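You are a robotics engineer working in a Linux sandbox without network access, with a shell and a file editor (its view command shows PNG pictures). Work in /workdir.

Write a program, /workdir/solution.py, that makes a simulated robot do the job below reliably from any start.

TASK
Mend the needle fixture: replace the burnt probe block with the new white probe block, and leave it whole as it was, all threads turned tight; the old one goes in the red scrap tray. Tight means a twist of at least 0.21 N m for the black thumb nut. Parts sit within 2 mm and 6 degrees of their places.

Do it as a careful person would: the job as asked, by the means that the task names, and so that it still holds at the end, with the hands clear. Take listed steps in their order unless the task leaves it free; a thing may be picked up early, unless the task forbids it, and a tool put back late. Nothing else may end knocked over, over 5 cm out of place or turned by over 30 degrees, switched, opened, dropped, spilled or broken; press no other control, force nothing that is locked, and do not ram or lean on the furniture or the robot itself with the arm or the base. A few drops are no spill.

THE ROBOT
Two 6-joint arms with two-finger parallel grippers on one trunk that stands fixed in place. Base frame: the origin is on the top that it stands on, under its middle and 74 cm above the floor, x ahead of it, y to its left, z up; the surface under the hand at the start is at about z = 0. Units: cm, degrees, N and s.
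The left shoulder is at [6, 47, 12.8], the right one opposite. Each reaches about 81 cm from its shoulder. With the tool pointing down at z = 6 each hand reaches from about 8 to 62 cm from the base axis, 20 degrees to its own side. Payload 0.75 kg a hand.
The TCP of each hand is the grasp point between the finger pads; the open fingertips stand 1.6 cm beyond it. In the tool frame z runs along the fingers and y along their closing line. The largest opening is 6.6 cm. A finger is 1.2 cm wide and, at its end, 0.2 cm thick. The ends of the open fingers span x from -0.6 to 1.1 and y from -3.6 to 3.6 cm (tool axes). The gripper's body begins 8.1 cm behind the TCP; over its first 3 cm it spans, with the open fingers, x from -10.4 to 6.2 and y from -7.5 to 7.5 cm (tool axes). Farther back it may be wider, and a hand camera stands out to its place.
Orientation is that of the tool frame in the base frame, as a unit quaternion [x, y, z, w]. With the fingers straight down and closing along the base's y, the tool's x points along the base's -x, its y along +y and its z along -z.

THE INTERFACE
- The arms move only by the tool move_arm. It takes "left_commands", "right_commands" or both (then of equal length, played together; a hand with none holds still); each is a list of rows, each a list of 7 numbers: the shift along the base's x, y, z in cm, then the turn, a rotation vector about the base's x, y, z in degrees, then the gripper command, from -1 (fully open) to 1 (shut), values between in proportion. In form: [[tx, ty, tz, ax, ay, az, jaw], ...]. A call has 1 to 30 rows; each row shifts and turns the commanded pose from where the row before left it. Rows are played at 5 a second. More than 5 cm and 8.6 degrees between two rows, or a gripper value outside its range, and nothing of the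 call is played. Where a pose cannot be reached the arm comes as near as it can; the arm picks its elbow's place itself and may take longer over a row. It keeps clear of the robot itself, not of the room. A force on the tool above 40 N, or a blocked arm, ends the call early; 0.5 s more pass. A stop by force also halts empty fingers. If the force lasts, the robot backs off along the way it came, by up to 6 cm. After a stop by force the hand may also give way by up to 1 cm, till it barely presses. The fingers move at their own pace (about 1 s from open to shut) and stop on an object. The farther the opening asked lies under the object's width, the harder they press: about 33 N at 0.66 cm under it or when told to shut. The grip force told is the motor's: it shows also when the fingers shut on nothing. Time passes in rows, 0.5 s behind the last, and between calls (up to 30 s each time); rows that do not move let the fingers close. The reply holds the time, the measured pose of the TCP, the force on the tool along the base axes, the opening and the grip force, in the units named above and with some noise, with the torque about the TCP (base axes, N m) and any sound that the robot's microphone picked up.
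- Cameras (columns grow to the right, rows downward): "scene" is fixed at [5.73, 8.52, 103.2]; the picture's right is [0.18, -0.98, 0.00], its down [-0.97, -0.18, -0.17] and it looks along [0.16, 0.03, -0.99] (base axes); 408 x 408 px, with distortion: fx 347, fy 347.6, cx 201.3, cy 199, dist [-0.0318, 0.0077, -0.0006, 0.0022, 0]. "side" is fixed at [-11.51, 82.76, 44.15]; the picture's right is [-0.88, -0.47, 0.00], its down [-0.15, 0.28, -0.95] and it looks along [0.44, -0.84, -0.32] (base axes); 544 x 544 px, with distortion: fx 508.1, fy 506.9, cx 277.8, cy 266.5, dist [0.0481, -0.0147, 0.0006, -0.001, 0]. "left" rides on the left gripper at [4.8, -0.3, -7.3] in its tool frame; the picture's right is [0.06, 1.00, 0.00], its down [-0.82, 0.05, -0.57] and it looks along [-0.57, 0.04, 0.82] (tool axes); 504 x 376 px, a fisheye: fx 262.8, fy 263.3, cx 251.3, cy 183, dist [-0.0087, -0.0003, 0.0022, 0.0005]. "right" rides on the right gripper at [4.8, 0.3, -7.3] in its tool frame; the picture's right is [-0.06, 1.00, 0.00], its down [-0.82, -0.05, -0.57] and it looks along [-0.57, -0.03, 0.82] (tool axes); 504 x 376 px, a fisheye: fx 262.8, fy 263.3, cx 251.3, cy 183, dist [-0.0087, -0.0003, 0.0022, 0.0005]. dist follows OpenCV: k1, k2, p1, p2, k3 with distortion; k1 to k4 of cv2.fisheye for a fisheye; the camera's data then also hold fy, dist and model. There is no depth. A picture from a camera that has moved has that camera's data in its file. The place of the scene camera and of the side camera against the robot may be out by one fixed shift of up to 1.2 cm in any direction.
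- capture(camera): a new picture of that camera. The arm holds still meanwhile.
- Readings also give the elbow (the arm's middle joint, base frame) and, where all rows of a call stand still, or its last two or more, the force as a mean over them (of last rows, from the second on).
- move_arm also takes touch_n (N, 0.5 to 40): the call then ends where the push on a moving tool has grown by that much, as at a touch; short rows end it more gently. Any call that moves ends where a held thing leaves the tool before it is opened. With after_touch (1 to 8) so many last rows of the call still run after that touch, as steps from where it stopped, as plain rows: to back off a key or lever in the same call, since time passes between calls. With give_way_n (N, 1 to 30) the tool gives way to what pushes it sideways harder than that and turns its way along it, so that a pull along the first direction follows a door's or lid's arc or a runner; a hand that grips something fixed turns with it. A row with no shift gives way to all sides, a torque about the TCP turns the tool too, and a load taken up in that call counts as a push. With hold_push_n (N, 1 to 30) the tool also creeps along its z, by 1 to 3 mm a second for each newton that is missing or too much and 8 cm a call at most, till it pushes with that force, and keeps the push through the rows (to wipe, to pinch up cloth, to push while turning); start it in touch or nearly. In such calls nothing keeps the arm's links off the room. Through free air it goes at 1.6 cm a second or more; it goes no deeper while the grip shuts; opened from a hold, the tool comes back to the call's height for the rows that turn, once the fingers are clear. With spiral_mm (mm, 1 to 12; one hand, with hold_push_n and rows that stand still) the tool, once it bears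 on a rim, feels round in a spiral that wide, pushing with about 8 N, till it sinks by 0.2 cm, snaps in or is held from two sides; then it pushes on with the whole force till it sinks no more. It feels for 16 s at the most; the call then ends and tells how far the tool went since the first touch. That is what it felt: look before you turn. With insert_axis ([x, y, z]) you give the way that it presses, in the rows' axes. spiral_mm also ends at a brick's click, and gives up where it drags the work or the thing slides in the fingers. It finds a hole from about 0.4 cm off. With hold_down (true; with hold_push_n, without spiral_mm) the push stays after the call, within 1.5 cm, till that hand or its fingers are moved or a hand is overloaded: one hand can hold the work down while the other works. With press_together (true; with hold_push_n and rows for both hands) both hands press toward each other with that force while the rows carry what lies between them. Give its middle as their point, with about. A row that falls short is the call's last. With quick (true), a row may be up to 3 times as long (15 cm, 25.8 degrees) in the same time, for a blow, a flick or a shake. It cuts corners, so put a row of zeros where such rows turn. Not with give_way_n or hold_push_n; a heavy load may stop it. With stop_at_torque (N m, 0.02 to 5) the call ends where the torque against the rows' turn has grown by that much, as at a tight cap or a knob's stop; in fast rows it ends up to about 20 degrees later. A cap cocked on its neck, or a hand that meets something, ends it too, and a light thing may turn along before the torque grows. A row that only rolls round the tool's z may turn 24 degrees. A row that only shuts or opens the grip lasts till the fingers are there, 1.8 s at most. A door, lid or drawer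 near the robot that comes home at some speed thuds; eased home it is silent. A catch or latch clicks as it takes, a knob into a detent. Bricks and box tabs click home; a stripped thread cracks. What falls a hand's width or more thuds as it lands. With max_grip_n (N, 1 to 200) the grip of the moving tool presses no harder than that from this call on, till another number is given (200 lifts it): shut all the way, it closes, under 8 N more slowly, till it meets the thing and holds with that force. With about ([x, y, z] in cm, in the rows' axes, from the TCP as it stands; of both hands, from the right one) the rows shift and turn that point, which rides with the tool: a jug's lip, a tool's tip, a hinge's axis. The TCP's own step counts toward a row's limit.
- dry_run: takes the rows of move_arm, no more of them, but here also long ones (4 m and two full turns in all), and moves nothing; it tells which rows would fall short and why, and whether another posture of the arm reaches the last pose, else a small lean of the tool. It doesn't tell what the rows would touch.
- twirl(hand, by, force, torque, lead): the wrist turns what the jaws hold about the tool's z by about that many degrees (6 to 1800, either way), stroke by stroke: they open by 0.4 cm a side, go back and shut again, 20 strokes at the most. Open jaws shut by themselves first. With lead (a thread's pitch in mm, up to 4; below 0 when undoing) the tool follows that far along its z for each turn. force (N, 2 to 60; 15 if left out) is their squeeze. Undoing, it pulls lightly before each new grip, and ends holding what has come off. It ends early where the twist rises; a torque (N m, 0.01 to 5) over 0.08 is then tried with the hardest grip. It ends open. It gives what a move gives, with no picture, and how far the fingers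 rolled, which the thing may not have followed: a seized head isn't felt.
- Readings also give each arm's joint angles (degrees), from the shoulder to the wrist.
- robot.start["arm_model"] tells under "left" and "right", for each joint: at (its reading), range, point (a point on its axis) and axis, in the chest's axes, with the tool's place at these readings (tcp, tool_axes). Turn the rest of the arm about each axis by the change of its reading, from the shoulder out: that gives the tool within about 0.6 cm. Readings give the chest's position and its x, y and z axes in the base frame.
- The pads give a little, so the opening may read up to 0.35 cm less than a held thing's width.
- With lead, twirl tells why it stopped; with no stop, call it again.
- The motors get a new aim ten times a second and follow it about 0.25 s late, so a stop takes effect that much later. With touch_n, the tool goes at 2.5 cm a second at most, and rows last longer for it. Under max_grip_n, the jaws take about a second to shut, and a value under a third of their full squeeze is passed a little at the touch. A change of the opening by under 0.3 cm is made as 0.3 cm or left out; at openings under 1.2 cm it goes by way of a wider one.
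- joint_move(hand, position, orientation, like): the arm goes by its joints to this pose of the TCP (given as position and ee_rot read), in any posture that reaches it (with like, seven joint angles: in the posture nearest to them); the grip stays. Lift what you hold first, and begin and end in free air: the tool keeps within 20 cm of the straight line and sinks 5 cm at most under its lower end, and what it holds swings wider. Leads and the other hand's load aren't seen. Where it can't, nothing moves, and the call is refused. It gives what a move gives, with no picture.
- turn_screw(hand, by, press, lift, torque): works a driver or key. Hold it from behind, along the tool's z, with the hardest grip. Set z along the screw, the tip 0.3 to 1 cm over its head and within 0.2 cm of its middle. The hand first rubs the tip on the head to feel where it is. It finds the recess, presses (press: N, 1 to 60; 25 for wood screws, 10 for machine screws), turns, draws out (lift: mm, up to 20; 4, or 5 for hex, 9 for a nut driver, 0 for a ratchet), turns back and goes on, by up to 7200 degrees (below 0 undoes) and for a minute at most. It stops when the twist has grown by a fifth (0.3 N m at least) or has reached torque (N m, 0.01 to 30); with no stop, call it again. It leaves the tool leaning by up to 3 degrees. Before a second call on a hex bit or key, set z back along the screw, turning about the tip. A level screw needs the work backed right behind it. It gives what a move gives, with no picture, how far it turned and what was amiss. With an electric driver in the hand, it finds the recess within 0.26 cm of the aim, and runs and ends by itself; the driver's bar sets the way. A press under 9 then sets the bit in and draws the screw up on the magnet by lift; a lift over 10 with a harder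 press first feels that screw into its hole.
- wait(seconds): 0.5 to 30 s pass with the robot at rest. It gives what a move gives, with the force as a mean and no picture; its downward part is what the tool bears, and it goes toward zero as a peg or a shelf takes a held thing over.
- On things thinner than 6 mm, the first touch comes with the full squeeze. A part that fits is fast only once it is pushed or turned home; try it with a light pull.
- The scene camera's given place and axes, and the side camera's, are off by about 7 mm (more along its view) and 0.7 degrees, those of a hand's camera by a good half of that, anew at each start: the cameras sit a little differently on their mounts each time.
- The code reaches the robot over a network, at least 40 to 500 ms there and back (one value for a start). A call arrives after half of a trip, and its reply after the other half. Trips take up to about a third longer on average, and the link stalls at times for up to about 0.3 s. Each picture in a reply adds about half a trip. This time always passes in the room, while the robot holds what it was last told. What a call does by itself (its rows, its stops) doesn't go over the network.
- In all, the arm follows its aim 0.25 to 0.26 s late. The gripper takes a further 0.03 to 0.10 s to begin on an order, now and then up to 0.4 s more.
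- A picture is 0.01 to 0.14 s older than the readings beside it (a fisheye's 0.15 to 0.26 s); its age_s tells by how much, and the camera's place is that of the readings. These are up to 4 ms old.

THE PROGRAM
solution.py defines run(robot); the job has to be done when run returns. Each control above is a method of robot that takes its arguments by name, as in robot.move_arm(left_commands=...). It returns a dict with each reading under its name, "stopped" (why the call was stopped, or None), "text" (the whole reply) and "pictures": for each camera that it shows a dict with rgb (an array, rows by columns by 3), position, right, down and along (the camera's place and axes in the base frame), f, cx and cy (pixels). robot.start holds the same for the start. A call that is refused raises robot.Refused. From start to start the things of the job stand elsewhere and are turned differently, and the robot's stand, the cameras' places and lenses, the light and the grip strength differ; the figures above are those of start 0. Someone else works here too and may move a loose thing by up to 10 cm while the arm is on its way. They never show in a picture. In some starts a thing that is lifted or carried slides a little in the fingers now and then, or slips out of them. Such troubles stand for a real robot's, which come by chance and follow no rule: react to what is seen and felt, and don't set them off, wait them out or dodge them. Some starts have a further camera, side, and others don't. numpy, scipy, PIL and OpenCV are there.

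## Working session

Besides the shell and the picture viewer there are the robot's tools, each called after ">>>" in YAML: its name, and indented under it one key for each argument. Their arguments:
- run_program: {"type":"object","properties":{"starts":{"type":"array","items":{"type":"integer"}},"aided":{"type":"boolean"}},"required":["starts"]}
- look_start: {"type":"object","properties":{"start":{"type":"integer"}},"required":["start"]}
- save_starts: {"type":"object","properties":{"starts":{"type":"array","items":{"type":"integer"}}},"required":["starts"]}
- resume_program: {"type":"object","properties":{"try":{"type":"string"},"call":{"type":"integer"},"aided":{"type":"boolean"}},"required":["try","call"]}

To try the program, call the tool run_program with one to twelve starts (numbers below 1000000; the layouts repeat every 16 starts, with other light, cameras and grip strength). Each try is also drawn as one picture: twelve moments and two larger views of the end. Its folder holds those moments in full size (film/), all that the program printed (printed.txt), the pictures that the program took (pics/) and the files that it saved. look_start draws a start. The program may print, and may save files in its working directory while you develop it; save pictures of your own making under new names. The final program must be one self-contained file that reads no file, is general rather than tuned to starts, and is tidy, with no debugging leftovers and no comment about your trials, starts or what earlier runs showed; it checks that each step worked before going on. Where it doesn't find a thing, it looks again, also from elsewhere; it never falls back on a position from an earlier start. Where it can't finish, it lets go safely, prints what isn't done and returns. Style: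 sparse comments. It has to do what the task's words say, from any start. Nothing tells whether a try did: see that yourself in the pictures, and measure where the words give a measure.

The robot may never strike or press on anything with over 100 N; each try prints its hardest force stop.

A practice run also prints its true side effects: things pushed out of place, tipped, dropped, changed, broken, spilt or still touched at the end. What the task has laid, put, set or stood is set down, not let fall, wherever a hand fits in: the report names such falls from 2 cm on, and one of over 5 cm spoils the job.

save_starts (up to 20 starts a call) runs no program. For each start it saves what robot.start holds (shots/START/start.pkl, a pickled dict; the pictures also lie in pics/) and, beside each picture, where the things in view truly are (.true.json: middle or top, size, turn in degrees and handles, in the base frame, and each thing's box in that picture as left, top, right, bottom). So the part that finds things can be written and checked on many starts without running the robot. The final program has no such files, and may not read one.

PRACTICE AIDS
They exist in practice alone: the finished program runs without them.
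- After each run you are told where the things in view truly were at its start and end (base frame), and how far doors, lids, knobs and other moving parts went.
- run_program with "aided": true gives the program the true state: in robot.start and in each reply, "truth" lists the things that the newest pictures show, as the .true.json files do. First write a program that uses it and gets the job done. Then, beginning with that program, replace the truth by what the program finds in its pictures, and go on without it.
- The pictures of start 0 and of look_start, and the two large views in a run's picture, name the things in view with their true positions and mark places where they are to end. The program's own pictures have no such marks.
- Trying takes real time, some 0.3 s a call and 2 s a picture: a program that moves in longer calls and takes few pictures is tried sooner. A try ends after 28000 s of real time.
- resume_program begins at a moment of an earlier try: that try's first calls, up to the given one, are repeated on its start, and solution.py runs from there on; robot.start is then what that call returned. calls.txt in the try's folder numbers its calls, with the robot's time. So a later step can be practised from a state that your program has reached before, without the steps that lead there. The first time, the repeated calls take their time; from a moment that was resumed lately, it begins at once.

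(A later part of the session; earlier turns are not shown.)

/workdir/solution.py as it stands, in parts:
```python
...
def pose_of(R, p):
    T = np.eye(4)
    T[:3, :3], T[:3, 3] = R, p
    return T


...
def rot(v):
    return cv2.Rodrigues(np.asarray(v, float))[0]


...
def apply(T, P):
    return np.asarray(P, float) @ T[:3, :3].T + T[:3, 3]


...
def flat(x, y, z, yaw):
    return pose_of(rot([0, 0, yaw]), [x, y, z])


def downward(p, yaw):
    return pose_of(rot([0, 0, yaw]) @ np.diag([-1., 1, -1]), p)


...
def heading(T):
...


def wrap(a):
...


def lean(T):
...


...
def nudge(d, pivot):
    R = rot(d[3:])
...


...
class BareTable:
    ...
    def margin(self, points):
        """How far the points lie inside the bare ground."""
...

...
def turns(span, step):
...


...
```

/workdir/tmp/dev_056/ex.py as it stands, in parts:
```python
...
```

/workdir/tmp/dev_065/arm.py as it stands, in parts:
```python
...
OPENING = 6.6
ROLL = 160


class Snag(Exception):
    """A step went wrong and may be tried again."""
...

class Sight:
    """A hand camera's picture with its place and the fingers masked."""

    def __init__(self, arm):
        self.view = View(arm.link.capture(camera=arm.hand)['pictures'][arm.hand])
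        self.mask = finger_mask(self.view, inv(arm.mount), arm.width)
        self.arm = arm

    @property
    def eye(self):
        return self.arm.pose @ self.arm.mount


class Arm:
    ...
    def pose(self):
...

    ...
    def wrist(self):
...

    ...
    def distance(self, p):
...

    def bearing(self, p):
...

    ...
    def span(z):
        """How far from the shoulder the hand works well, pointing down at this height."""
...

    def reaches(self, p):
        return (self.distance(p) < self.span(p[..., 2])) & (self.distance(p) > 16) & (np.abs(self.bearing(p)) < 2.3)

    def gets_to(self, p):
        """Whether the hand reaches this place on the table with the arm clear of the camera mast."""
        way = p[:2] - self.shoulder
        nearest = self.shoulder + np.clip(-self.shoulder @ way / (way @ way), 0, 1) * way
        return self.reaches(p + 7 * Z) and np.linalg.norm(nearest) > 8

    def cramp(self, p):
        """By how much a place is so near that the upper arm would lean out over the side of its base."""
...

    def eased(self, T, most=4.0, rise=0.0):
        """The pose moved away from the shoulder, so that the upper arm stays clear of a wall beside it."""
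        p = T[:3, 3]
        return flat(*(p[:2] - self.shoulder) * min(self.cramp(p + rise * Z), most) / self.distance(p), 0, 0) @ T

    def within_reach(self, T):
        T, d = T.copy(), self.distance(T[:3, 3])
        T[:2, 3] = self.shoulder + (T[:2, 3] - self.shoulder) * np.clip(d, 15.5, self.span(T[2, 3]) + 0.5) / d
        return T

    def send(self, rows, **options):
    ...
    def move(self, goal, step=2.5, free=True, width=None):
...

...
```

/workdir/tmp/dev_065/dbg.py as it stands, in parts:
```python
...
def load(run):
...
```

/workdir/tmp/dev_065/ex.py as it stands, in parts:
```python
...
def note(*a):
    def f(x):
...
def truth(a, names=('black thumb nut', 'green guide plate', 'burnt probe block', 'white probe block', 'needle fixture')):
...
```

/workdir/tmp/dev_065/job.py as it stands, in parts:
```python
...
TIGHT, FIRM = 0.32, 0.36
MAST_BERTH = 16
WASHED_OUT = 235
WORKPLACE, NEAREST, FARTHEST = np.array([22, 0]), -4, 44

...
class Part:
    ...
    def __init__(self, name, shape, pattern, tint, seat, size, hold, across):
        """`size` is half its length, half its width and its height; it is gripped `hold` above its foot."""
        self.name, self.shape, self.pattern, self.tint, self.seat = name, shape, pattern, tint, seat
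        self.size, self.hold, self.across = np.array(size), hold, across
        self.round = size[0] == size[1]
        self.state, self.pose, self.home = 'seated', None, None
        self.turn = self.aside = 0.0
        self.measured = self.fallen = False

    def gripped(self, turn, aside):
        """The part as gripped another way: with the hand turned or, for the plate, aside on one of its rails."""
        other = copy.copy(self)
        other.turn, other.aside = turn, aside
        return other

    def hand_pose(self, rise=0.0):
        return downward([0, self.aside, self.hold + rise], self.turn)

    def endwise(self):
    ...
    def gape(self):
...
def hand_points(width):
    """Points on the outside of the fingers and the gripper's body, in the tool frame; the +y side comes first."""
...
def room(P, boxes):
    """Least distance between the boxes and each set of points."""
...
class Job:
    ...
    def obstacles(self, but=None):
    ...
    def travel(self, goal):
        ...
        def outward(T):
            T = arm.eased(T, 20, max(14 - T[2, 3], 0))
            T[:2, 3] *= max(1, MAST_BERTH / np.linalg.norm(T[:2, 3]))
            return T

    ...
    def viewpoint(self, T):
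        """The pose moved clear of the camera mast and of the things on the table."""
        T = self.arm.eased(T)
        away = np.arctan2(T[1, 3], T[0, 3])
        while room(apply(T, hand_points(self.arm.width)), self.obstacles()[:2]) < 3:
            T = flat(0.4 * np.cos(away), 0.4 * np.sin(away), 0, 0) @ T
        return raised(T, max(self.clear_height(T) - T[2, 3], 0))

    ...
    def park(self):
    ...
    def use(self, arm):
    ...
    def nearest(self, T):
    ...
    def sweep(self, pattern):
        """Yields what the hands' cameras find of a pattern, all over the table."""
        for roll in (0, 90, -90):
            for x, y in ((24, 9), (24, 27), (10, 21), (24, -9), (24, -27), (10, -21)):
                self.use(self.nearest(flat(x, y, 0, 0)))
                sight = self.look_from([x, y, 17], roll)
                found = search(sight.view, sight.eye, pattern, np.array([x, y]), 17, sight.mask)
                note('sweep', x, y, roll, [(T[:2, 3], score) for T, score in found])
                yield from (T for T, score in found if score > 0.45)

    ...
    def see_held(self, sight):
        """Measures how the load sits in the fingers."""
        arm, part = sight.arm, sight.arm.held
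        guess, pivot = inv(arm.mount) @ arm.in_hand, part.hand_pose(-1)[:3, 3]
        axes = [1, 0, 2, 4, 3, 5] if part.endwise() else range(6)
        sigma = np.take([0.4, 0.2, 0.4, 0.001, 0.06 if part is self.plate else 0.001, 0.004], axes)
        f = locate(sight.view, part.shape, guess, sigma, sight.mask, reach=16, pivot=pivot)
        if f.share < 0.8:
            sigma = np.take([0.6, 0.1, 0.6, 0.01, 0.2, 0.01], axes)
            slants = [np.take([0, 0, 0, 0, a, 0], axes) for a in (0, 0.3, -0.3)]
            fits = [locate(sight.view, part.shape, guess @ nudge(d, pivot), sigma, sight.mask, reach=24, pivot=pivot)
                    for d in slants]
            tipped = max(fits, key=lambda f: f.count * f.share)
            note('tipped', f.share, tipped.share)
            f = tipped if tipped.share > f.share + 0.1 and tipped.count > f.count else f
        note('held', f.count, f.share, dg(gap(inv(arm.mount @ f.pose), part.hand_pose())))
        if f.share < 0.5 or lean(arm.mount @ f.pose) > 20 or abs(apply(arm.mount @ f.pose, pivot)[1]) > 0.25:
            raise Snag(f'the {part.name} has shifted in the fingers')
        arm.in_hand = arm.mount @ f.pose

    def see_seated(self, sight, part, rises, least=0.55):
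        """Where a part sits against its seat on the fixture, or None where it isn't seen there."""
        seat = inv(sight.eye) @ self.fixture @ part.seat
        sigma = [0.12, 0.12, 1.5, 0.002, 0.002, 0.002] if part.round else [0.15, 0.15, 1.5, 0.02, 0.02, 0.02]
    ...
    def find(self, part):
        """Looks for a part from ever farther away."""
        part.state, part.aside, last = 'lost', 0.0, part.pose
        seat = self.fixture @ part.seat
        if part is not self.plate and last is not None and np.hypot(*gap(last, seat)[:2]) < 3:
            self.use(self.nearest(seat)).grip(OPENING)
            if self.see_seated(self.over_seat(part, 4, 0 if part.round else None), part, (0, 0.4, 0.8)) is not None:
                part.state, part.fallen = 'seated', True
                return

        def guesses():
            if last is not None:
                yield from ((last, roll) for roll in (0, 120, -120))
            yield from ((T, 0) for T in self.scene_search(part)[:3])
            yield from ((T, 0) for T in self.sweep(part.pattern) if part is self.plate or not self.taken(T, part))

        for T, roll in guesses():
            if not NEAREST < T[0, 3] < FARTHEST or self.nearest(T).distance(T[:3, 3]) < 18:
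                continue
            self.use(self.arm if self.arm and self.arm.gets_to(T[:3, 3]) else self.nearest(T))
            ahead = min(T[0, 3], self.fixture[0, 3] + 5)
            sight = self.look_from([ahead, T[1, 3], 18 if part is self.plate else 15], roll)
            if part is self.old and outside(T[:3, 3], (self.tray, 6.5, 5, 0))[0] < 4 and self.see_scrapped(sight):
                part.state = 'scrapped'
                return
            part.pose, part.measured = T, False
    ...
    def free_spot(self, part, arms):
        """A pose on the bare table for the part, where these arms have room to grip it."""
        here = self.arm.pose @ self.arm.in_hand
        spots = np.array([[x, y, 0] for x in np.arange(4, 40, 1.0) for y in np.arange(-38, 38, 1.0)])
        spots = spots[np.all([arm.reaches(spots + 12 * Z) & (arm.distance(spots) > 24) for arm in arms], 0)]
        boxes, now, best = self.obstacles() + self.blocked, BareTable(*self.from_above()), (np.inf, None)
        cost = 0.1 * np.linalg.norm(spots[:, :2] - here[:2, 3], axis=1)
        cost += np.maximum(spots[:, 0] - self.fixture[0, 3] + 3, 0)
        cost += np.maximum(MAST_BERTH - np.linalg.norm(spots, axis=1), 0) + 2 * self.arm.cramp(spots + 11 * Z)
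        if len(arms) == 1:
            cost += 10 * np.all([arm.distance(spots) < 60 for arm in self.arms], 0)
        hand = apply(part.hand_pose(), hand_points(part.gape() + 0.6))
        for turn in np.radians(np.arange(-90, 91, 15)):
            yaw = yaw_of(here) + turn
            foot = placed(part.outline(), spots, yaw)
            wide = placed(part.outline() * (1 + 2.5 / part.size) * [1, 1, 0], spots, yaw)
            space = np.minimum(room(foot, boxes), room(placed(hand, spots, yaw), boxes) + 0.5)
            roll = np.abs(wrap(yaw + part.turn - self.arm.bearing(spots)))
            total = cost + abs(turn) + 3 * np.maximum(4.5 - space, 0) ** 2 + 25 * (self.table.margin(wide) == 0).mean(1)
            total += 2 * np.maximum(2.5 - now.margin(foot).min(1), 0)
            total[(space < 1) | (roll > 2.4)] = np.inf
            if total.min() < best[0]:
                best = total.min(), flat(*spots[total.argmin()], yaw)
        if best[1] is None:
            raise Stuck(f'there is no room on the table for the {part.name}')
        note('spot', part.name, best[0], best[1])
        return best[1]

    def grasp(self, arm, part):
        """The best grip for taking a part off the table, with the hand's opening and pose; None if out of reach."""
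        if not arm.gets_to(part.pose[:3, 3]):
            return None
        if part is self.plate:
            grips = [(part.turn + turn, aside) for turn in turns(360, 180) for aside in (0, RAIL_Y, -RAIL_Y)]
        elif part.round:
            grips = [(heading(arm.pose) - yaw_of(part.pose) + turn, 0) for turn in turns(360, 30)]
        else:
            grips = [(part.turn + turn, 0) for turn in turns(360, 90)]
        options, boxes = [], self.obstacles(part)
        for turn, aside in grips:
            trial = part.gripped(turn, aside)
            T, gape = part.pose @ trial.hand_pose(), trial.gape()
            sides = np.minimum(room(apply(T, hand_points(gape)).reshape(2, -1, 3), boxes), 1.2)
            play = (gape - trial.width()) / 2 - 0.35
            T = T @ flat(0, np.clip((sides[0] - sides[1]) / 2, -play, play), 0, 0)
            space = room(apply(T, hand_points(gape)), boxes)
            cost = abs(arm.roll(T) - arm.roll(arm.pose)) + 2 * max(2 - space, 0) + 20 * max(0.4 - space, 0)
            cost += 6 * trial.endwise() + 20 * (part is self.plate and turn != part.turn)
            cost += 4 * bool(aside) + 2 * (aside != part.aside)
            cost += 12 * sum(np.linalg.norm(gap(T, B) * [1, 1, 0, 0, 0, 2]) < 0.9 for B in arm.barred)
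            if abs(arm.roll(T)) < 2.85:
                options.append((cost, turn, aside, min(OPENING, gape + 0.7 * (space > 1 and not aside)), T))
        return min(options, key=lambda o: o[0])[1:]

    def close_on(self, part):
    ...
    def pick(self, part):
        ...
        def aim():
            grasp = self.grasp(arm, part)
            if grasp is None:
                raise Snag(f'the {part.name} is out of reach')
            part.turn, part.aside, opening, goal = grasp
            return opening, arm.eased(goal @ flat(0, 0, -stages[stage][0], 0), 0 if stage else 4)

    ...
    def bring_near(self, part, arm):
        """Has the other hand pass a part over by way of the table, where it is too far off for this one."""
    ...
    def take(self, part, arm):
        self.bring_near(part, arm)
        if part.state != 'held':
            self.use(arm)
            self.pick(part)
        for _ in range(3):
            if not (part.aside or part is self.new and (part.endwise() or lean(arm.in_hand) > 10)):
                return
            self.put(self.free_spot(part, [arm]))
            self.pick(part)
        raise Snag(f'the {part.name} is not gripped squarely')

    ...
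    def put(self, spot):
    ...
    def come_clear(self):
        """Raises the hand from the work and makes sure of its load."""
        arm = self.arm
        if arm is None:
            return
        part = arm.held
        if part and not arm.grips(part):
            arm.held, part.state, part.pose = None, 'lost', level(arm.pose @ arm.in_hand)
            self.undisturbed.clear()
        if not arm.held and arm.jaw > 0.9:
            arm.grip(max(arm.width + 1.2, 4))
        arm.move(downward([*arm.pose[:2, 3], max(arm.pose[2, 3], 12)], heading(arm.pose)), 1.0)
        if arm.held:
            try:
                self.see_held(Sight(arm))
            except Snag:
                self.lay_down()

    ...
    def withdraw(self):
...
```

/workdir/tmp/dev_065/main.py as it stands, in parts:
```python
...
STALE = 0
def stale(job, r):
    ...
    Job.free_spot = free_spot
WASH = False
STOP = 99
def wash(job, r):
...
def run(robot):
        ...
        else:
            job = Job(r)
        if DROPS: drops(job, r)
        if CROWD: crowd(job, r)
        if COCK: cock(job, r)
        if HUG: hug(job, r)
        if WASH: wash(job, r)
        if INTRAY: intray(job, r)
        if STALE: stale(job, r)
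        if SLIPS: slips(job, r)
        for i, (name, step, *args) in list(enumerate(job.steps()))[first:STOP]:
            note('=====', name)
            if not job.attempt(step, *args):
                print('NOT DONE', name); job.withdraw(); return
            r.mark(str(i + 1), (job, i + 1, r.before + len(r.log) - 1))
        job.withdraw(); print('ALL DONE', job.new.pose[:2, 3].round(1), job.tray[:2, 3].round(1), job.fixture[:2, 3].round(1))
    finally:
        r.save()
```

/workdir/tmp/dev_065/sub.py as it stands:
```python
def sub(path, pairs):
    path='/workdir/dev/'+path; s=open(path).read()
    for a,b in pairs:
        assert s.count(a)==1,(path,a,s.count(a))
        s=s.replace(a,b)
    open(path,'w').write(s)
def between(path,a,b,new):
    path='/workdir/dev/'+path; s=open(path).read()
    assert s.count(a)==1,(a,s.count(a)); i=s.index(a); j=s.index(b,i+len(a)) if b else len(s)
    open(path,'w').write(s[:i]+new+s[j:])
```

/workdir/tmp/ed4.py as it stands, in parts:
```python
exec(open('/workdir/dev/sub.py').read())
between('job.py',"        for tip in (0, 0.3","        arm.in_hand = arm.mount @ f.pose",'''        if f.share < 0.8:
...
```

```bash
cd /workdir && python3 - <<'E'
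exec(open('/workdir/dev/sub.py').read())
sub('arm.py',[
('''ROLL = 160
''','''ROLL = 160
WRIST = 20
'''),
('''class Sight:''','''def hanging(T):
    """Where the TCP would be if the hand hung straight down from the same wrist."""
    return T[:3, 3] - WRIST * (T[:3, 2] + Z)


class Sight:'''),
('''    def reaches(self, p):
        return (self.distance(p) < self.span(p[..., 2])) & (self.distance(p) > 16) & (np.abs(self.bearing(p)) < 2.3)
''','''    def reaches(self, p, least=16):
        return (self.distance(p) < self.span(p[..., 2])) & (self.distance(p) > least) & (np.abs(self.bearing(p)) < 2.3)
'''),
('''self.reaches(p + 7 * Z) and''','''self.reaches(p + 7 * Z, 11) and'''),
('''        p = T[:3, 3]
        return flat(*(p[:2] - self.shoulder) * min(self.cramp(p + rise * Z), most) / self.distance(p), 0, 0) @ T

    def within_reach(self, T):
        T, d = T.copy(), self.distance(T[:3, 3])
        T[:2, 3] = self.shoulder + (T[:2, 3] - self.shoulder) * np.clip(d, 15.5, self.span(T[2, 3]) + 0.5) / d
        return T
''','''        p = hanging(T)
        return flat(*(p[:2] - self.shoulder) * min(self.cramp(p + rise * Z), most) / self.distance(p), 0, 0) @ T

    def crowding(self, p):
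        """By how much the wrist has to lean out for the hand to work at this place."""
        return max(self.cramp(p) - 2, 19 - self.distance(p), 0)

    def leaned(self, T):
        p = hanging(T)
        axis = rot([0, 0, self.bearing(p)]) @ Y
        return pose_of(rot(axis * min(self.crowding(p), 12) / WRIST) @ T[:3, :3], T[:3, 3])

    def within_reach(self, T):
        p = hanging(T)
        d = self.distance(p)
        return flat(*(p[:2] - self.shoulder) * (np.clip(d, 15.5, self.span(p[2]) + 0.5) / d - 1), 0, 0) @ T
'''),
])
sub('job.py',[
('''self.turn = self.aside = 0.0''','''self.turn = self.aside = self.slant = 0.0'''),
('''    def gripped(self, turn, aside):
        """The part as gripped another way: with the hand turned or, for the plate, aside on one of its rails."""
''','''    def gripped(self, turn, aside, slant):
        """The part as gripped another way: with the hand turned, aside on a rail of the plate, or slanting."""
'''),
('''other.turn, other.aside = turn, aside''','''other.turn, other.aside, other.slant = turn, aside, slant'''),
('''        return downward([0, self.aside, self.hold + rise], self.turn)
''','''        return downward([0, self.aside, self.hold + rise], self.turn) @ nudge(np.r_[0, 0, 0, self.slant * Y], Z)
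'''),
('''            T[:2, 3] *= max(1, MAST_BERTH / np.linalg.norm(T[:2, 3]))
''','''            wrist = hanging(T)[:2]
            T[:2, 3] += wrist * max(MAST_BERTH / np.linalg.norm(wrist) - 1, 0)
'''),
('''        T = self.arm.eased(T)
''','''        T = self.arm.leaned(self.arm.eased(T))
'''),
('''part.hand_pose(-1)[:3, 3]''','''apply(part.hand_pose(), Z)'''),
('''        if f.share < 0.5 or lean(arm.mount @ f.pose) > 20 or abs(apply(arm.mount @ f.pose, pivot)[1]) > 0.25:
            raise Snag(f'the {part.name} has shifted in the fingers')
        arm.in_hand = arm.mount @ f.pose
''','''        in_hand = arm.mount @ f.pose
        if f.share < 0.5 or lean(part.hand_pose() @ in_hand) > 20 or abs(apply(in_hand, pivot)[1]) > 0.25:
            raise Snag(f'the {part.name} has shifted in the fingers')
        arm.in_hand = in_hand
'''),
('''part.state, part.aside, last = 'lost', 0.0, part.pose''','''part.state, part.aside, part.slant, last = 'lost', 0.0, 0.0, part.pose'''),
('''distance(T[:3, 3]) < 18:''','''distance(T[:3, 3]) < 12:'''),
('''(10, 21), (24, -9), (24, -27), (10, -21))''','''(10, 21), (12, 33), (24, -9), (24, -27), (10, -21), (12, -33))'''),
('''        cost += np.maximum(MAST_BERTH - np.linalg.norm(spots, axis=1), 0) + 2 * self.arm.cramp(spots + 11 * Z)
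''',''''''),
('''            total += 2 * np.maximum(2.5 - now.margin(foot).min(1), 0)
            total[(space < 1) | (roll > 2.4)] = np.inf
''','''            total += 2 * np.maximum(2.5 - now.margin(foot).min(1), 0) + 2 * self.arm.cramp(wrist)
            total += np.maximum(MAST_BERTH - np.linalg.norm([spots[:, :2], wrist[:, :2]], axis=2).min(0), 0)
            total[(space < 1) | (roll > 2.4) | ~self.arm.reaches(wrist)] = np.inf
'''),
('''            roll = np.abs(wrap(yaw + part.turn - self.arm.bearing(spots)))
''','''            wrist = spots + rot([0, 0, yaw]) @ hanging(part.hand_pose(8.5))
            roll = np.abs(wrap(yaw + part.turn - self.arm.bearing(spots)))
'''),
('''        options, boxes = [], self.obstacles(part)
        for turn, aside in grips:
            trial = part.gripped(turn, aside)
''','''        slants = SLANTS if part is not self.plate and arm.crowding(part.pose[:3, 3] + 6 * Z) else (0,)
        options, boxes = [], self.obstacles(part)
        for turn, aside, slant in ((*grip, slant) for grip in grips for slant in slants):
            trial = part.gripped(turn, aside, slant)
'''),
('''            if abs(arm.roll(T)) < 2.85:
                options.append((cost, turn, aside, min(OPENING, gape + 0.7 * (space > 1 and not aside)), T))
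        return min(options, key=lambda o: o[0])[1:]
''','''            cost += 8 * slant + 2 * (slant != part.slant) + 4 * arm.crowding(hanging(T) + 3 * Z)
            if abs(arm.roll(T)) < 2.85 and arm.distance(hanging(T)) > 16:
                options.append((cost, turn, aside, slant, min(OPENING, gape + 0.7 * (space > 1 and not aside)), T))
        return min(options, key=lambda o: o[0])[1:] if options else None
'''),
('''part.turn, part.aside, opening, goal = grasp''','''part.turn, part.aside, part.slant, opening, goal = grasp'''),
('''if not (part.aside or part is self.new and''','''if not (part.aside or part.slant or part is self.new and'''),
('''        arm.move(downward([*arm.pose[:2, 3], max(arm.pose[2, 3], 12)], heading(arm.pose)), 1.0)
''','''        arm.move(arm.leaned(downward([*arm.pose[:2, 3], max(arm.pose[2, 3], 12)], heading(arm.pose))), 1.0)
'''),
('''MAST_BERTH = 16
''','''MAST_BERTH = 16
SLANTS = 0, 0.3, 0.55
'''),
])
sub('ex.py',[
('''WASH = False
''','''NEAR = 0
def near(job, r):
    rng = np.random.default_rng(int(abs(r.start['right_position'][0] * 1000 + r.start['left_position'][1] * 77777)))
    def shove(self, part, arm):
        self.bring_near(part, arm); self.use(arm)
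        if arm.held: self.put(self.free_spot(part, [arm]))
        g = Job.grasp
        def only(self, arm, part):
            turn = min(turns(360, 30 if part.round else 90), key=lambda t: abs(arm.roll(part.pose @ downward([0, 0, 0], t))))
            t = part.gripped(turn, 0, 0.55)
            return turn, 0, 0.55, t.gape() + 0.5, part.pose @ t.hand_pose()
        if arm.distance(part.pose[:3, 3]) > 42 or np.hypot(*part.pose[:2, 3]) < 24 or room(part.pose[None, :3, 3], self.obstacles(part)) < 7:
            self.pick(part)
            cands = [flat(x, arm.side * y, 0, 0) for x in np.arange(16, 34, 2.) for y in np.arange(22, 42, 2.)]
            T = max((T for T in cands if 27 < arm.distance(T[:3, 3]) < 36), key=lambda T: room(T[None, :3, 3], self.obstacles(part)))
            self.put(flat(*T[:2, 3], 0, arm.bearing(T[:3, 3]) - part.turn))
        Job.grasp = only
        try: self.pick(part)
        finally: Job.grasp = g
        old = part.pose
        for _ in range(200):
            d, b = rng.uniform(14, 18) if rng.random() < 0.7 else rng.uniform(18, 23), -arm.side * np.radians(rng.uniform(20, 100))
            T = flat(*(arm.shoulder + d * np.array([np.cos(b), np.sin(b)])), 0, b + rng.uniform(-0.78, 0.78) - part.turn)
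            if room(apply(T @ part.hand_pose(), hand_points(5)), self.obstacles(part)) > 2 and room(T[None, :3, 3], self.obstacles(part)) > 4: break
        print('near', part.name, arm.hand, round(d, 1), round(np.degrees(b)), round(np.degrees(arm.roll(T @ part.hand_pose()))))
        self.put(T)
        truth(arm)
        self.park()
        part.slant, part.measured = 0.0, False
        part.pose = flat(*(7 * np.array([np.cos(b), np.sin(b)])), 0, 0) @ T
        if rng.random() < 0.4: part.state, part.pose = 'lost', None; print('forgotten')
        note('SHOVED', T)
    todo = {'new', 'nut'}
    a, b_ = Job.fetch_new, Job.screw_on
    def fetch_new(self):
        if 'new' in todo:
            todo.remove('new'); shove(self, self.new, self.arms[1])
        a(self)
    def screw_on(self, nut):
        if 'nut' in todo:
            todo.remove('nut'); shove(self, nut, self.nearest(nut.pose))
        b_(self, nut)
    Job.fetch_new, Job.screw_on = fetch_new, screw_on
WASH = False
'''),
('''        if STALE: stale(job, r)
''','''        if STALE: stale(job, r)
        if NEAR: near(job, r)
'''),
('''else '%s' % 0''' if False else '''        job.withdraw(); print('ALL DONE\'''','''        print('elbow', min(o['right_elbow'][1] for _, _, o in r.log if 'right_elbow' in o), max(o['left_elbow'][1] for _, _, o in r.log if 'left_elbow' in o))
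        job.withdraw(); print('ALL DONE\''''),
])
E
./mk.sh && sed -i 's/^NEAR = 0/NEAR = 1/; s/^STOP = 99/STOP = 2/' solution.py && grep -n "^NEAR\|^STOP" solution.py
```

```text
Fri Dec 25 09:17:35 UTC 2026
2111:STOP = 2Traceback (most recent call last):
  File "<stdin>", line 112, in <module>
  File "<string>", line 4, in sub
AssertionError: ('/workdir/dev/ex.py', 'WASH = False\n', 0)
```

```bash
cd /workdir && cat > tmp/near_hook.txt <<'E'

NEAR = 0
def near(job, r):
    rng = np.random.default_rng(int(abs(r.start['right_position'][0] * 1000 + r.start['left_position'][1] * 77777)))
    def shove(self, part, arm):
        self.bring_near(part, arm); self.use(arm)
        if arm.held: self.put(self.free_spot(part, [arm]))
        g = Job.grasp
        def only(self, arm, part):
            turn = min(turns(360, 30 if part.round else 90), key=lambda t: abs(arm.roll(part.pose @ downward([0, 0, 0], t))))
            t = part.gripped(turn, 0, 0.55)
            return turn, 0, 0.55, t.gape() + 0.5, part.pose @ t.hand_pose()
        if arm.distance(part.pose[:3, 3]) > 42 or np.hypot(*part.pose[:2, 3]) < 24 or room(part.pose[None, :3, 3], self.obstacles(part)) < 7:
            self.pick(part)
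            cands = [flat(x, arm.side * y, 0, 0) for x in np.arange(16, 34, 2.) for y in np.arange(22, 42, 2.)]
            T = max((T for T in cands if 27 < arm.distance(T[:3, 3]) < 36), key=lambda T: room(T[None, :3, 3], self.obstacles(part)))
            self.put(flat(*T[:2, 3], 0, arm.bearing(T[:3, 3]) - part.turn))
        Job.grasp = only
        try: self.pick(part)
        finally: Job.grasp = g
        for _ in range(200):
            d, b = rng.uniform(14, 18) if rng.random() < 0.7 else rng.uniform(18, 23), -arm.side * np.radians(rng.uniform(20, 100))
            T = flat(*(arm.shoulder + d * np.array([np.cos(b), np.sin(b)])), 0, b + rng.uniform(-0.78, 0.78) - part.turn)
            if room(apply(T @ part.hand_pose(), hand_points(5)), self.obstacles(part)) > 2 and room(T[None, :3, 3], self.obstacles(part)) > 4: break
        print('near', part.name, arm.hand, round(d, 1), round(np.degrees(b)), round(np.degrees(arm.roll(T @ part.hand_pose()))))
        self.put(T)
        truth(arm)
        self.park()
        part.slant, part.measured = 0.0, False
        part.pose = flat(*(7 * np.array([np.cos(b), np.sin(b)])), 0, 0) @ T
        if rng.random() < 0.4: part.state, part.pose = 'lost', None; print('forgotten')
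        note('SHOVED', T)
    todo = {'new', 'nut'}
    a, b_ = Job.fetch_new, Job.screw_on
    def fetch_new(self):
        if 'new' in todo:
            todo.remove('new'); shove(self, self.new, self.arms[1])
        a(self)
    def screw_on(self, nut):
        if 'nut' in todo:
            todo.remove('nut'); shove(self, nut, self.nearest(nut.pose))
        b_(self, nut)
    Job.fetch_new, Job.screw_on = fetch_new, screw_on
E
cat tmp/near_hook.txt >> dev/ex.py
python3 - <<'E'
exec(open('/workdir/dev/sub.py').read())
sub('main.py',[
('''        if STALE: stale(job, r)
''','''        if STALE: stale(job, r)
        if NEAR: near(job, r)
'''),
('''        job.withdraw(); print('ALL DONE\'''','''        print('elbow', min(o['right_elbow'][1] for _, _, o in r.log if 'right_elbow' in o), max(o['left_elbow'][1] for _, _, o in r.log if 'left_elbow' in o))
        job.withdraw(); print('ALL DONE\''''),
])
E
grep -n "^INTRAY\|^STALE\|^HUG\|^SLIPS\|^COCK\|^DROPS\|^CROWD\|^WASH" dev/*.py
./mk.sh && sed -i 's/^NEAR = 0/NEAR = 1/; s/^STOP = 99/STOP = 2/' solution.py && grep -n "^NEAR\|^STOP" solution.py
```

```text
dev/job.py:6:WASHED_OUT = 235
dev/main.py:3:DROPS = False
dev/main.py:4:CROWD = False
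dev/main.py:5:SLIPS = None
dev/main.py:65:COCK = False
dev/main.py:104:HUG = False
dev/main.py:144:STALE = 0
dev/main.py:164:INTRAY = 0
dev/main.py:173:WASH = False
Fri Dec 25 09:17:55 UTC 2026
1939:NEAR = 1
2154:STOP = 2
```

>>> run_program:
  starts: [337,10,14,13,2,0]
  aided: true

```text
start 337: the program ran to its end; ended at 117 s after 70 calls; force stops 0; side effects: none; picture: runs/066_start337/film.png
truly, at the start (base frame, cm): needle fixture middle [35.0, 8.2, 3.5], turned -101.0 degrees; blue probe block middle [35.5, 13.2, 3.9], turned -101.0 degrees; white probe block middle [13.5, -23.6, 2.1], turned -180.0 degrees; yellow probe block middle [33.7, 3.4, 3.9], turned -101.0 degrees; green guide plate middle [34.6, 8.3, 4.3], turned -101.0 degrees; black thumb nut middle [36.2, 16.9, 6.4], turned -101.0 degrees; black thumb nut middle [33.0, -0.4, 6.4], turned -101.0 degrees; burnt probe block middle [34.6, 8.3, 3.9], turned -101.0 degrees; red scrap tray top [17.7, -8.1, 0.4], turned -162.0 degrees; red scrap tray middle [17.7, -8.1, 1.4], turned -162.0 degrees; fixture leaflet middle [59.4, -4.6, 13.3], turned -90.0 degrees
truly, at the end (base frame, cm): needle fixture middle [35.0, 8.2, 3.5], turned -101.0 degrees; blue probe block middle [35.5, 13.2, 3.9], turned -101.0 degrees; white probe block middle [17.8, 6.1, 2.1], turned 165.0 degrees; yellow probe block middle [33.7, 3.4, 3.9], turned -101.0 degrees; green guide plate middle [34.6, 8.3, 4.3], turned -101.0 degrees; black thumb nut middle [36.2, 16.9, 6.4], turned -101.0 degrees; black thumb nut middle [33.0, -0.4, 6.4], turned -101.0 degrees; burnt probe block middle [34.6, 8.3, 3.9], turned -101.0 degrees; red scrap tray top [17.7, -8.1, 0.4], turned -162.0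 degrees; needle bin middle [63.5, 52.0, 3.0], turned -90.0 degrees; red scrap tray middle [17.7, -8.1, 1.4], turned -162.0 degrees
near white block right 17.9 38 36
forgotten
elbow -51.31 48.51
ALL DONE [18.   6.2] [17.7 -7.5] [34.7  8.3]

start 10: the program ran to its end; ended at 125 s after 89 calls; force stops 0; side effects: none; picture: runs/066_start10/film.png
truly, at the start (base frame, cm): needle fixture middle [35.7, 10.3, 3.5], turned -92.0 degrees; blue probe block middle [35.6, 15.3, 3.9], turned -92.0 degrees; white probe block middle [11.8, -27.7, 2.1], turned -170.0 degrees; yellow probe block middle [35.2, 5.3, 3.9], turned -92.0 degrees; green guide plate middle [35.4, 10.3, 4.3], turned -92.0 degrees; black thumb nut middle [35.8, 19.1, 6.4], turned -92.0 degrees; black thumb nut middle [35.0, 1.5, 6.4], turned -92.0 degrees; burnt probe block middle [35.4, 10.3, 3.9], turned -92.0 degrees; red scrap tray top [26.7, -16.2, 0.4], turned -9.0 degrees; fixture leaflet middle [55.0, 4.6, 13.3], turned -85.0 degrees; red scrap tray middle [26.7, -16.2, 1.4], turned -9.0 degrees
truly, at the end (base frame, cm): needle fixture middle [35.7, 10.3, 3.5], turned -92.0 degrees; blue probe block middle [35.6, 15.3, 3.9], turned -92.0 degrees; white probe block middle [9.8, -33.4, 2.1], turned 139.0 degrees; yellow probe block middle [35.2, 5.3, 3.9], turned -92.0 degrees; green guide plate middle [35.4, 10.3, 4.3], turned -92.0 degrees; black thumb nut middle [35.8, 19.1, 6.4], turned -92.0 degrees; black thumb nut middle [35.0, 1.5, 6.4], turned -92.0 degrees; burnt probe block middle [35.4, 10.3, 3.9], turned -92.0 degrees; red scrap tray top [26.7, -16.2, 0.4], turned -9.0 degrees; red scrap tray middle [26.7, -16.2, 1.4], turned -9.0 degrees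; needle bin middle [63.5, 47.0, 3.0], turned -90.0 degrees
near white block right 17.5 90 -42
forgotten
the right arm fell short
the right arm fell short
the right arm fell short
the right arm fell short
the right arm fell short
the right arm fell short
NOT DONE find the white block

start 14: the program ran to its end; ended at 107 s after 75 calls; force stops 0; side effects: none; picture: runs/066_start14/film.png
truly, at the start (base frame, cm): needle fixture middle [28.9, 15.3, 3.5], turned -131.0 degrees; blue probe block middle [31.9, 19.3, 3.9], turned -131.0 degrees; white probe block middle [26.5, -18.7, 2.1], turned -132.0 degrees; yellow probe block middle [25.4, 11.7, 3.9], turned -131.0 degrees; green guide plate middle [28.7, 15.5, 4.3], turned -131.0 degrees; black thumb nut middle [34.4, 22.2, 6.4], turned -131.0 degrees; black thumb nut middle [22.9, 8.8, 6.4], turned -131.0 degrees; burnt probe block middle [28.7, 15.5, 3.9], turned -131.0 degrees; red scrap tray top [10.3, -16.3, 0.4], turned 69.0 degrees; fixture leaflet middle [53.6, 4.3, 13.3], turned -84.0 degrees; red scrap tray middle [10.3, -16.3, 1.4], turned 69.0 degrees; needle bin middle [58.5, 57.0, 3.0], turned -90.0 degrees
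truly, at the end (base frame, cm): needle fixture middle [28.9, 15.3, 3.5], turned -131.0 degrees; blue probe block middle [31.9, 19.3, 3.9], turned -131.0 degrees; white probe block middle [22.1, -6.2, 2.1], turned -164.0 degrees; yellow probe block middle [25.4, 11.7, 3.9], turned -131.0 degrees; green guide plate middle [28.7, 15.5, 4.3], turned -131.0 degrees; black thumb nut middle [34.4, 22.2, 6.4], turned -131.0 degrees; black thumb nut middle [22.9, 8.8, 6.4], turned -131.0 degrees; burnt probe block middle [28.7, 15.5, 3.9], turned -131.0 degrees; red scrap tray top [10.3, -16.3, 0.4], turned 69.0 degrees; red scrap tray middle [10.3, -16.3, 1.4], turned 69.0 degrees; needle bin middle [58.5, 57.0, 3.0], turned -90.0 degrees
near white block right 15.1 44 18
forgotten
the white block has shifted in the fingers
elbow -50.4 48.51
ALL DONE [22.1 -6.1] [ 10.4 -16.4] [28.6 15.6]

start 13: the program ran to its end; ended at 123 s after 69 calls; force stops 0; side effects: none; picture: runs/066_start13/film.png
truly, at the start (base frame, cm): needle fixture middle [28.4, 8.3, 3.5], turned -135.0 degrees; blue probe block middle [31.7, 12.1, 3.9], turned -135.0 degrees; white probe block middle [17.3, -24.1, 2.1], turned -89.0 degrees; yellow probe block middle [24.5, 5.1, 3.9], turned -135.0 degrees; green guide plate middle [28.1, 8.6, 4.3], turned -135.0 degrees; black thumb nut middle [34.4, 14.8, 6.4], turned -135.0 degrees; black thumb nut middle [21.8, 2.4, 6.4], turned -135.0 degrees; burnt probe block middle [28.1, 8.6, 3.9], turned -135.0 degrees; red scrap tray top [34.5, -15.7, 0.4], turned 95.0 degrees; red scrap tray middle [34.5, -15.7, 1.4], turned 95.0 degrees; fixture leaflet middle [53.7, -0.3, 13.3], turned -93.0 degrees
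truly, at the end (base frame, cm): needle fixture middle [28.4, 8.3, 3.5], turned -135.0 degrees; blue probe block middle [31.7, 12.1, 3.9], turned -135.0 degrees; white probe block middle [14.1, -7.9, 2.1], turned 175.0 degrees; yellow probe block middle [24.5, 5.1, 3.9], turned -135.0 degrees; green guide plate middle [28.1, 8.6, 4.3], turned -135.0 degrees; black thumb nut middle [34.4, 14.8, 6.4], turned -135.0 degrees; black thumb nut middle [21.8, 2.4, 6.4], turned -135.0 degrees; burnt probe block middle [28.1, 8.6, 3.9], turned -135.0 degrees; red scrap tray top [34.5, -15.7, 0.4], turned 95.0 degrees; red scrap tray middle [34.5, -15.7, 1.4], turned 95.0 degrees; needle bin middle [58.5, 47.0, 3.0], turned -90.0 degrees
near white block right 15.0 95 -11
forgotten
elbow -49.49 48.4
ALL DONE [12.9 -8. ] [ 33.6 -15.7] [27.3  8.3]

start 2: the program ran to its end; ended at 106 s after 67 calls; force stops 0; side effects: none; picture: runs/066_start2/film.png
truly, at the start (base frame, cm): needle fixture middle [31.6, 3.8, 3.5], turned -90.0 degrees; blue probe block middle [31.3, 8.8, 3.9], turned -90.0 degrees; white probe block middle [24.2, -23.4, 2.1], turned 140.0 degrees; yellow probe block middle [31.3, -1.2, 3.9], turned -90.0 degrees; green guide plate middle [31.3, 3.8, 4.3], turned -90.0 degrees; black thumb nut middle [31.3, 12.6, 6.4], turned -90.0 degrees; black thumb nut middle [31.3, -5.0, 6.4], turned -90.0 degrees; burnt probe block middle [31.3, 3.8, 3.9], turned -90.0 degrees; red scrap tray top [13.7, -6.3, 0.4], turned -112.0 degrees; fixture leaflet middle [55.7, -12.8, 13.3], turned -106.0 degrees; red scrap tray middle [13.7, -6.3, 1.4], turned -112.0 degrees
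truly, at the end (base frame, cm): needle fixture middle [31.6, 3.8, 3.5], turned -90.0 degrees; blue probe block middle [31.3, 8.8, 3.9], turned -90.0 degrees; white probe block middle [11.9, 8.2, 2.1], turned 176.0 degrees; yellow probe block middle [31.3, -1.2, 3.9], turned -90.0 degrees; green guide plate middle [31.3, 3.8, 4.3], turned -90.0 degrees; black thumb nut middle [31.3, 12.6, 6.4], turned -90.0 degrees; black thumb nut middle [31.3, -5.0, 6.4], turned -90.0 degrees; burnt probe block middle [31.3, 3.8, 3.9], turned -90.0 degrees; red scrap tray top [13.7, -6.3, 0.4], turned -112.0 degrees; needle bin middle [63.5, 42.0, 3.0], turned -90.0 degrees; fixture leaflet middle [55.7, -12.8, 13.3], turned -106.0 degrees; red scrap tray middle [13.7, -6.3, 1.4], turned -112.0 degrees
near white block right 16.7 73 41
elbow -48.8 48.49
ALL DONE [12.   8.2] [13.8 -6.6] [31.5  3.7]

start 0: the program ran to its end; ended at 142 s after 96 calls; force stops 0; side effects: none; picture: runs/066_start0/film.png
truly, at the start (base frame, cm): needle fixture middle [28.0, 20.5, 3.5], turned -90.0 degrees; blue probe block middle [27.7, 25.5, 3.9], turned -90.0 degrees; white probe block middle [20.7, 0.4, 2.1], turned -17.0 degrees; yellow probe block middle [27.7, 15.5, 3.9], turned -90.0 degrees; green guide plate middle [27.7, 20.5, 4.3], turned -90.0 degrees; black thumb nut middle [27.7, 29.3, 6.4], turned -90.0 degrees; black thumb nut middle [27.7, 11.7, 6.4], turned -90.0 degrees; burnt probe block middle [27.7, 20.5, 3.9], turned -90.0 degrees; red scrap tray top [21.9, -22.4, 0.4], turned -136.0 degrees; fixture leaflet middle [51.0, 3.0, 13.3], turned -94.0 degrees; red scrap tray middle [21.9, -22.4, 1.4], turned -136.0 degrees; needle bin middle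 [58.5, 57.0, 3.0], turned -90.0 degrees
truly, at the end (base frame, cm): needle fixture middle [28.0, 20.5, 3.5], turned -90.0 degrees; blue probe block middle [27.7, 25.5, 3.9], turned -90.0 degrees; white probe block middle [17.1, -7.5, 2.1], turned 176.0 degrees; yellow probe block middle [27.7, 15.5, 3.9], turned -90.0 degrees; green guide plate middle [27.7, 20.5, 4.3], turned -90.0 degrees; black thumb nut middle [27.7, 29.3, 6.4], turned -90.0 degrees; black thumb nut middle [27.7, 11.7, 6.4], turned -90.0 degrees; burnt probe block middle [27.7, 20.5, 3.9], turned -90.0 degrees; red scrap tray top [21.9, -22.4, 0.4], turned -136.0 degrees; red scrap tray middle [21.9, -22.4, 1.4], turned -136.0 degrees; needle bin middle [58.5, 57.0, 3.0], turned -90.0 degrees
near white block right 19.1 31 -33
elbow -50.3 48.53
ALL DONE [16.8 -7.8] [ 22.  -22.8] [27.5 20.2]
```

```bash
cd /workdir && tail -n 45 runs/066_start10/notes.txt | cut -c1-200; python3 - <<'E'
import pickle
L=pickle.load(open('/workdir/runs/066_start10/log.pkl','rb'))
for i,(n,k,o) in enumerate(L):
    if n=='move_arm' and 'out of reach' in o['text']:
        print(i,len(k.get('right_commands',[])),[l for l in o['text'].split('\n') if 'reach' in l],o['right_position'],o['right_joint angles'])
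E
grep -n "shifted\|held" runs/066_start14/notes.txt | cut -c1-200
```

```text
[46 75] followed right 20 22 21 [-0.18  0.24  0.03  0.53  0.16  0.12]
[47 75] small white block 110 1.00 [  5.91 -29.61  -0.02 137.64   0.33]
[48 77] followed right 8 21 22 [-0.16 -0.09  0.04 -0.09  0.12  0.19]
[49 77] small white block 110 1.00 [  6.02 -29.6   -0.12 137.3    0.37]
[50 79] followed right 4 22 18 [-0.02 -0.27  0.13 -0.21 -0.04  0.53]
[51 80] followed right 2 18 18 [ 0.07 -0.14 -0.13 -0.42 -0.1   0.11]
[52 82] followed right 2 18 18 [-0.04  0.18  0.17  0.6   0.21  0.13]
[53 83] followed right 2 18 18 [-0.03 -0.13 -0.03  0.1  -0.08  0.06]
[54 83] small white block 18 0.22 [  6.   -29.94   0.01 130.62   0.01]
[54 83] small white block 92 0.99 [  9.95 -33.99  -0.05 137.7    1.44]
[55 84] SNAG the right arm fell short
      truth needl[35.7, 10.3, 3.5]-92/0 white[9.8, -33.4, 2.1]139/0 green[35.4, 10.3, 4.3]-92/0 black[35.8, 19.1, 6.4]-92/0 black[35.0, 1.5, 6.4]-92/0 burnt[35.4, 10.3, 3.9]-92/0
[57 86] followed right 6 14 15 [ 0.27 -0.29 -0.42 -1.22 -0.91  0.3 ]
[58 88] followed right 5 14 17 [-0.01 -0.06 -0.26 -0.91 -0.29 -0.05]
[59 88] small white block 113 0.99 [ 10.08 -33.82  -0.1  137.87   0.91]
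[60 90] followed right 4 17 15 [-0.03 -0.1   0.06  0.06  0.11  0.01]
[61 90] small white block 110 1.00 [ 10.07 -33.86  -0.04 137.9    0.68]
[62 92] SNAG the right arm fell short
      truth needl[35.7, 10.3, 3.5]-92/0 white[9.8, -33.4, 2.1]139/0 green[35.4, 10.3, 4.3]-92/0 black[35.8, 19.1, 6.4]-92/0 black[35.0, 1.5, 6.4]-92/0 burnt[35.4, 10.3, 3.9]-92/0
[64 93] followed right 5 14 14 [ 0.36 -0.14  0.11  0.57 -0.67  0.52]
[65 96] followed right 7 14 17 [-0.1   0.06 -0.11 -0.01  0.13  0.  ]
[66 96] small white block 101 0.93 [ 10.08 -33.9   -0.13 137.74   0.37]
[67 97] SNAG the right arm fell short
      truth needl[35.7, 10.3, 3.5]-92/0 white[9.8, -33.4, 2.1]139/0 green[35.4, 10.3, 4.3]-92/0 black[35.8, 19.1, 6.4]-92/0 black[35.0, 1.5, 6.4]-92/0 burnt[35.4, 10.3, 3.9]-92/0
[69 99] followed right 6 14 14 [ 0.33  0.09 -0.15  0.24 -0.58 -0.11]
[70 101] followed right 5 14 17 [ 0.17 -0.11 -0.14 -0.18  0.14 -0.19]
[71 101] small white block 104 0.94 [ 10.09 -33.84  -0.1  137.47   0.35]
[72 103] followed right 4 17 15 [ 0.15 -0.01  0.    0.29 -0.04 -0.15]
[73 103] small white block 109 0.99 [ 10.07 -33.88  -0.07 138.05   0.33]
[74 104] SNAG the right arm fell short
      truth needl[35.7, 10.3, 3.5]-92/0 white[9.8, -33.4, 2.1]139/0 green[35.4, 10.3, 4.3]-92/0 black[35.8, 19.1, 6.4]-92/0 black[35.0, 1.5, 6.4]-92/0 burnt[35.4, 10.3, 3.9]-92/0
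[76 106] followed right 6 14 14 [ 0.09  0.14  0.07  0.4  -0.2   0.56]
[77 109] followed right 7 14 17 [ 0.13 -0.24 -0.08 -0.37  0.18  0.25]
[78 109] small white block 103 0.94 [ 10.1  -33.93  -0.14 137.54   0.15]
[79 110] followed right 4 17 15 [-0.07 -0.06  0.31  0.49  0.14 -0.17]
[80 110] small white block 110 1.00 [ 10.07 -33.89  -0.09 138.03   0.47]
[81 112] SNAG the right arm fell short
      truth needl[35.7, 10.3, 3.5]-92/0 white[9.8, -33.4, 2.1]139/0 green[35.4, 10.3, 4.3]-92/0 black[35.8, 19.1, 6.4]-92/0 black[35.0, 1.5, 6.4]-92/0 burnt[35.4, 10.3, 3.9]-92/0
[83 114] followed right 5 14 14 [ 0.27  0.27  0.22  0.22  0.36 -0.13]
[84 116] followed right 7 14 17 [ 0.03  0.08 -0.13  0.41  0.09  0.13]
[85 116] small white block 99 0.92 [ 10.09 -33.89  -0.09 137.63   0.4 ]
[86 118] SNAG the right arm fell short
      truth needl[35.7, 10.3, 3.5]-92/0 white[9.8, -33.4, 2.1]139/0 green[35.4, 10.3, 4.3]-92/0 black[35.8, 19.1, 6.4]-92/0 black[35.0, 1.5, 6.4]-92/0 burnt[35.4, 10.3, 3.9]-92/0
[88 120] followed right 6 14 15 [ 0.11  0.19 -0.12 -0.44 -0.01 -0.24]
[89 125] followed right 21 15 22 [ 0.84  0.92 -0.07  0.38  0.85 -0.11]
55 4 ["right hand out of reach, approached as far as the arm can: row 3 (row 3: the arm would meet the robot's body; short by 1.1 cm and 0.0 degrees)"] [8.31, -32.76, 6.89] [103.2, -12.8, 0.0, 143.0, -16.3, 77.3, -20.6]
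62 6 ["right hand out of reach, approached as far as the arm can: row 3 (row 3: the arm would meet the robot's body; short by 0.5 cm and 0.0 degrees)"] [9.13, -33.24, 7.09] [101.9, -14.4, 0.0, 144.2, -17.6, 77.4, -21.2]
67 5 ["right hand out of reach, approached as far as the arm can: row 4 (row 4: the arm would meet the robot's body; short by 1.2 cm and 1.0 degrees)"] [8.39, -32.97, 6.62] [103.6, -12.4, 0.0, 143.6, -16.8, 76.9, -19.9]
74 6 ["right hand out of reach, approached as far as the arm can: row 4 (row 4: the arm would meet the robot's body; short by 2.4 cm and 2.0 degrees)"] [9.44, -33.39, 6.99] [101.2, -15.1, 0.0, 144.9, -18.0, 76.8, -21.9]
81 6 ["right hand out of reach, approached as far as the arm can: row 4 (row 4: the arm would meet the robot's body; short by 2.4 cm and 2.0 degrees)"] [9.41, -33.41, 7.14] [101.5, -15.4, 0.0, 144.8, -18.1, 77.2, -21.6]
86 5 ["right hand out of reach, approached as far as the arm can: row 4 (row 4: the arm would meet the robot's body; short by 1.2 cm and 1.0 degrees)"] [8.56, -32.89, 6.63] [103.4, -12.6, 0.0, 143.8, -17.3, 76.6, -19.7]
34:[28 49] held 46 0.98 [-0.01  0.    0.08  0.    0.    0.06]
36:[30 52] held 45 0.98 [-0.01  0.01  0.1   0.    0.    0.12]
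70:[58 83] held 55 0.74 [-0.51  0.57  0.06  0.    0.   -0.01]
71:[58 83] SNAG the white block has shifted in the fingers
74:[61 86] held 52 0.80 [-0.24  0.05  0.1   0.    0.    0.03]
77:[64 90] held 64 0.98 [-0.19  0.02 -0.01  0.   -0.    0.08]
```

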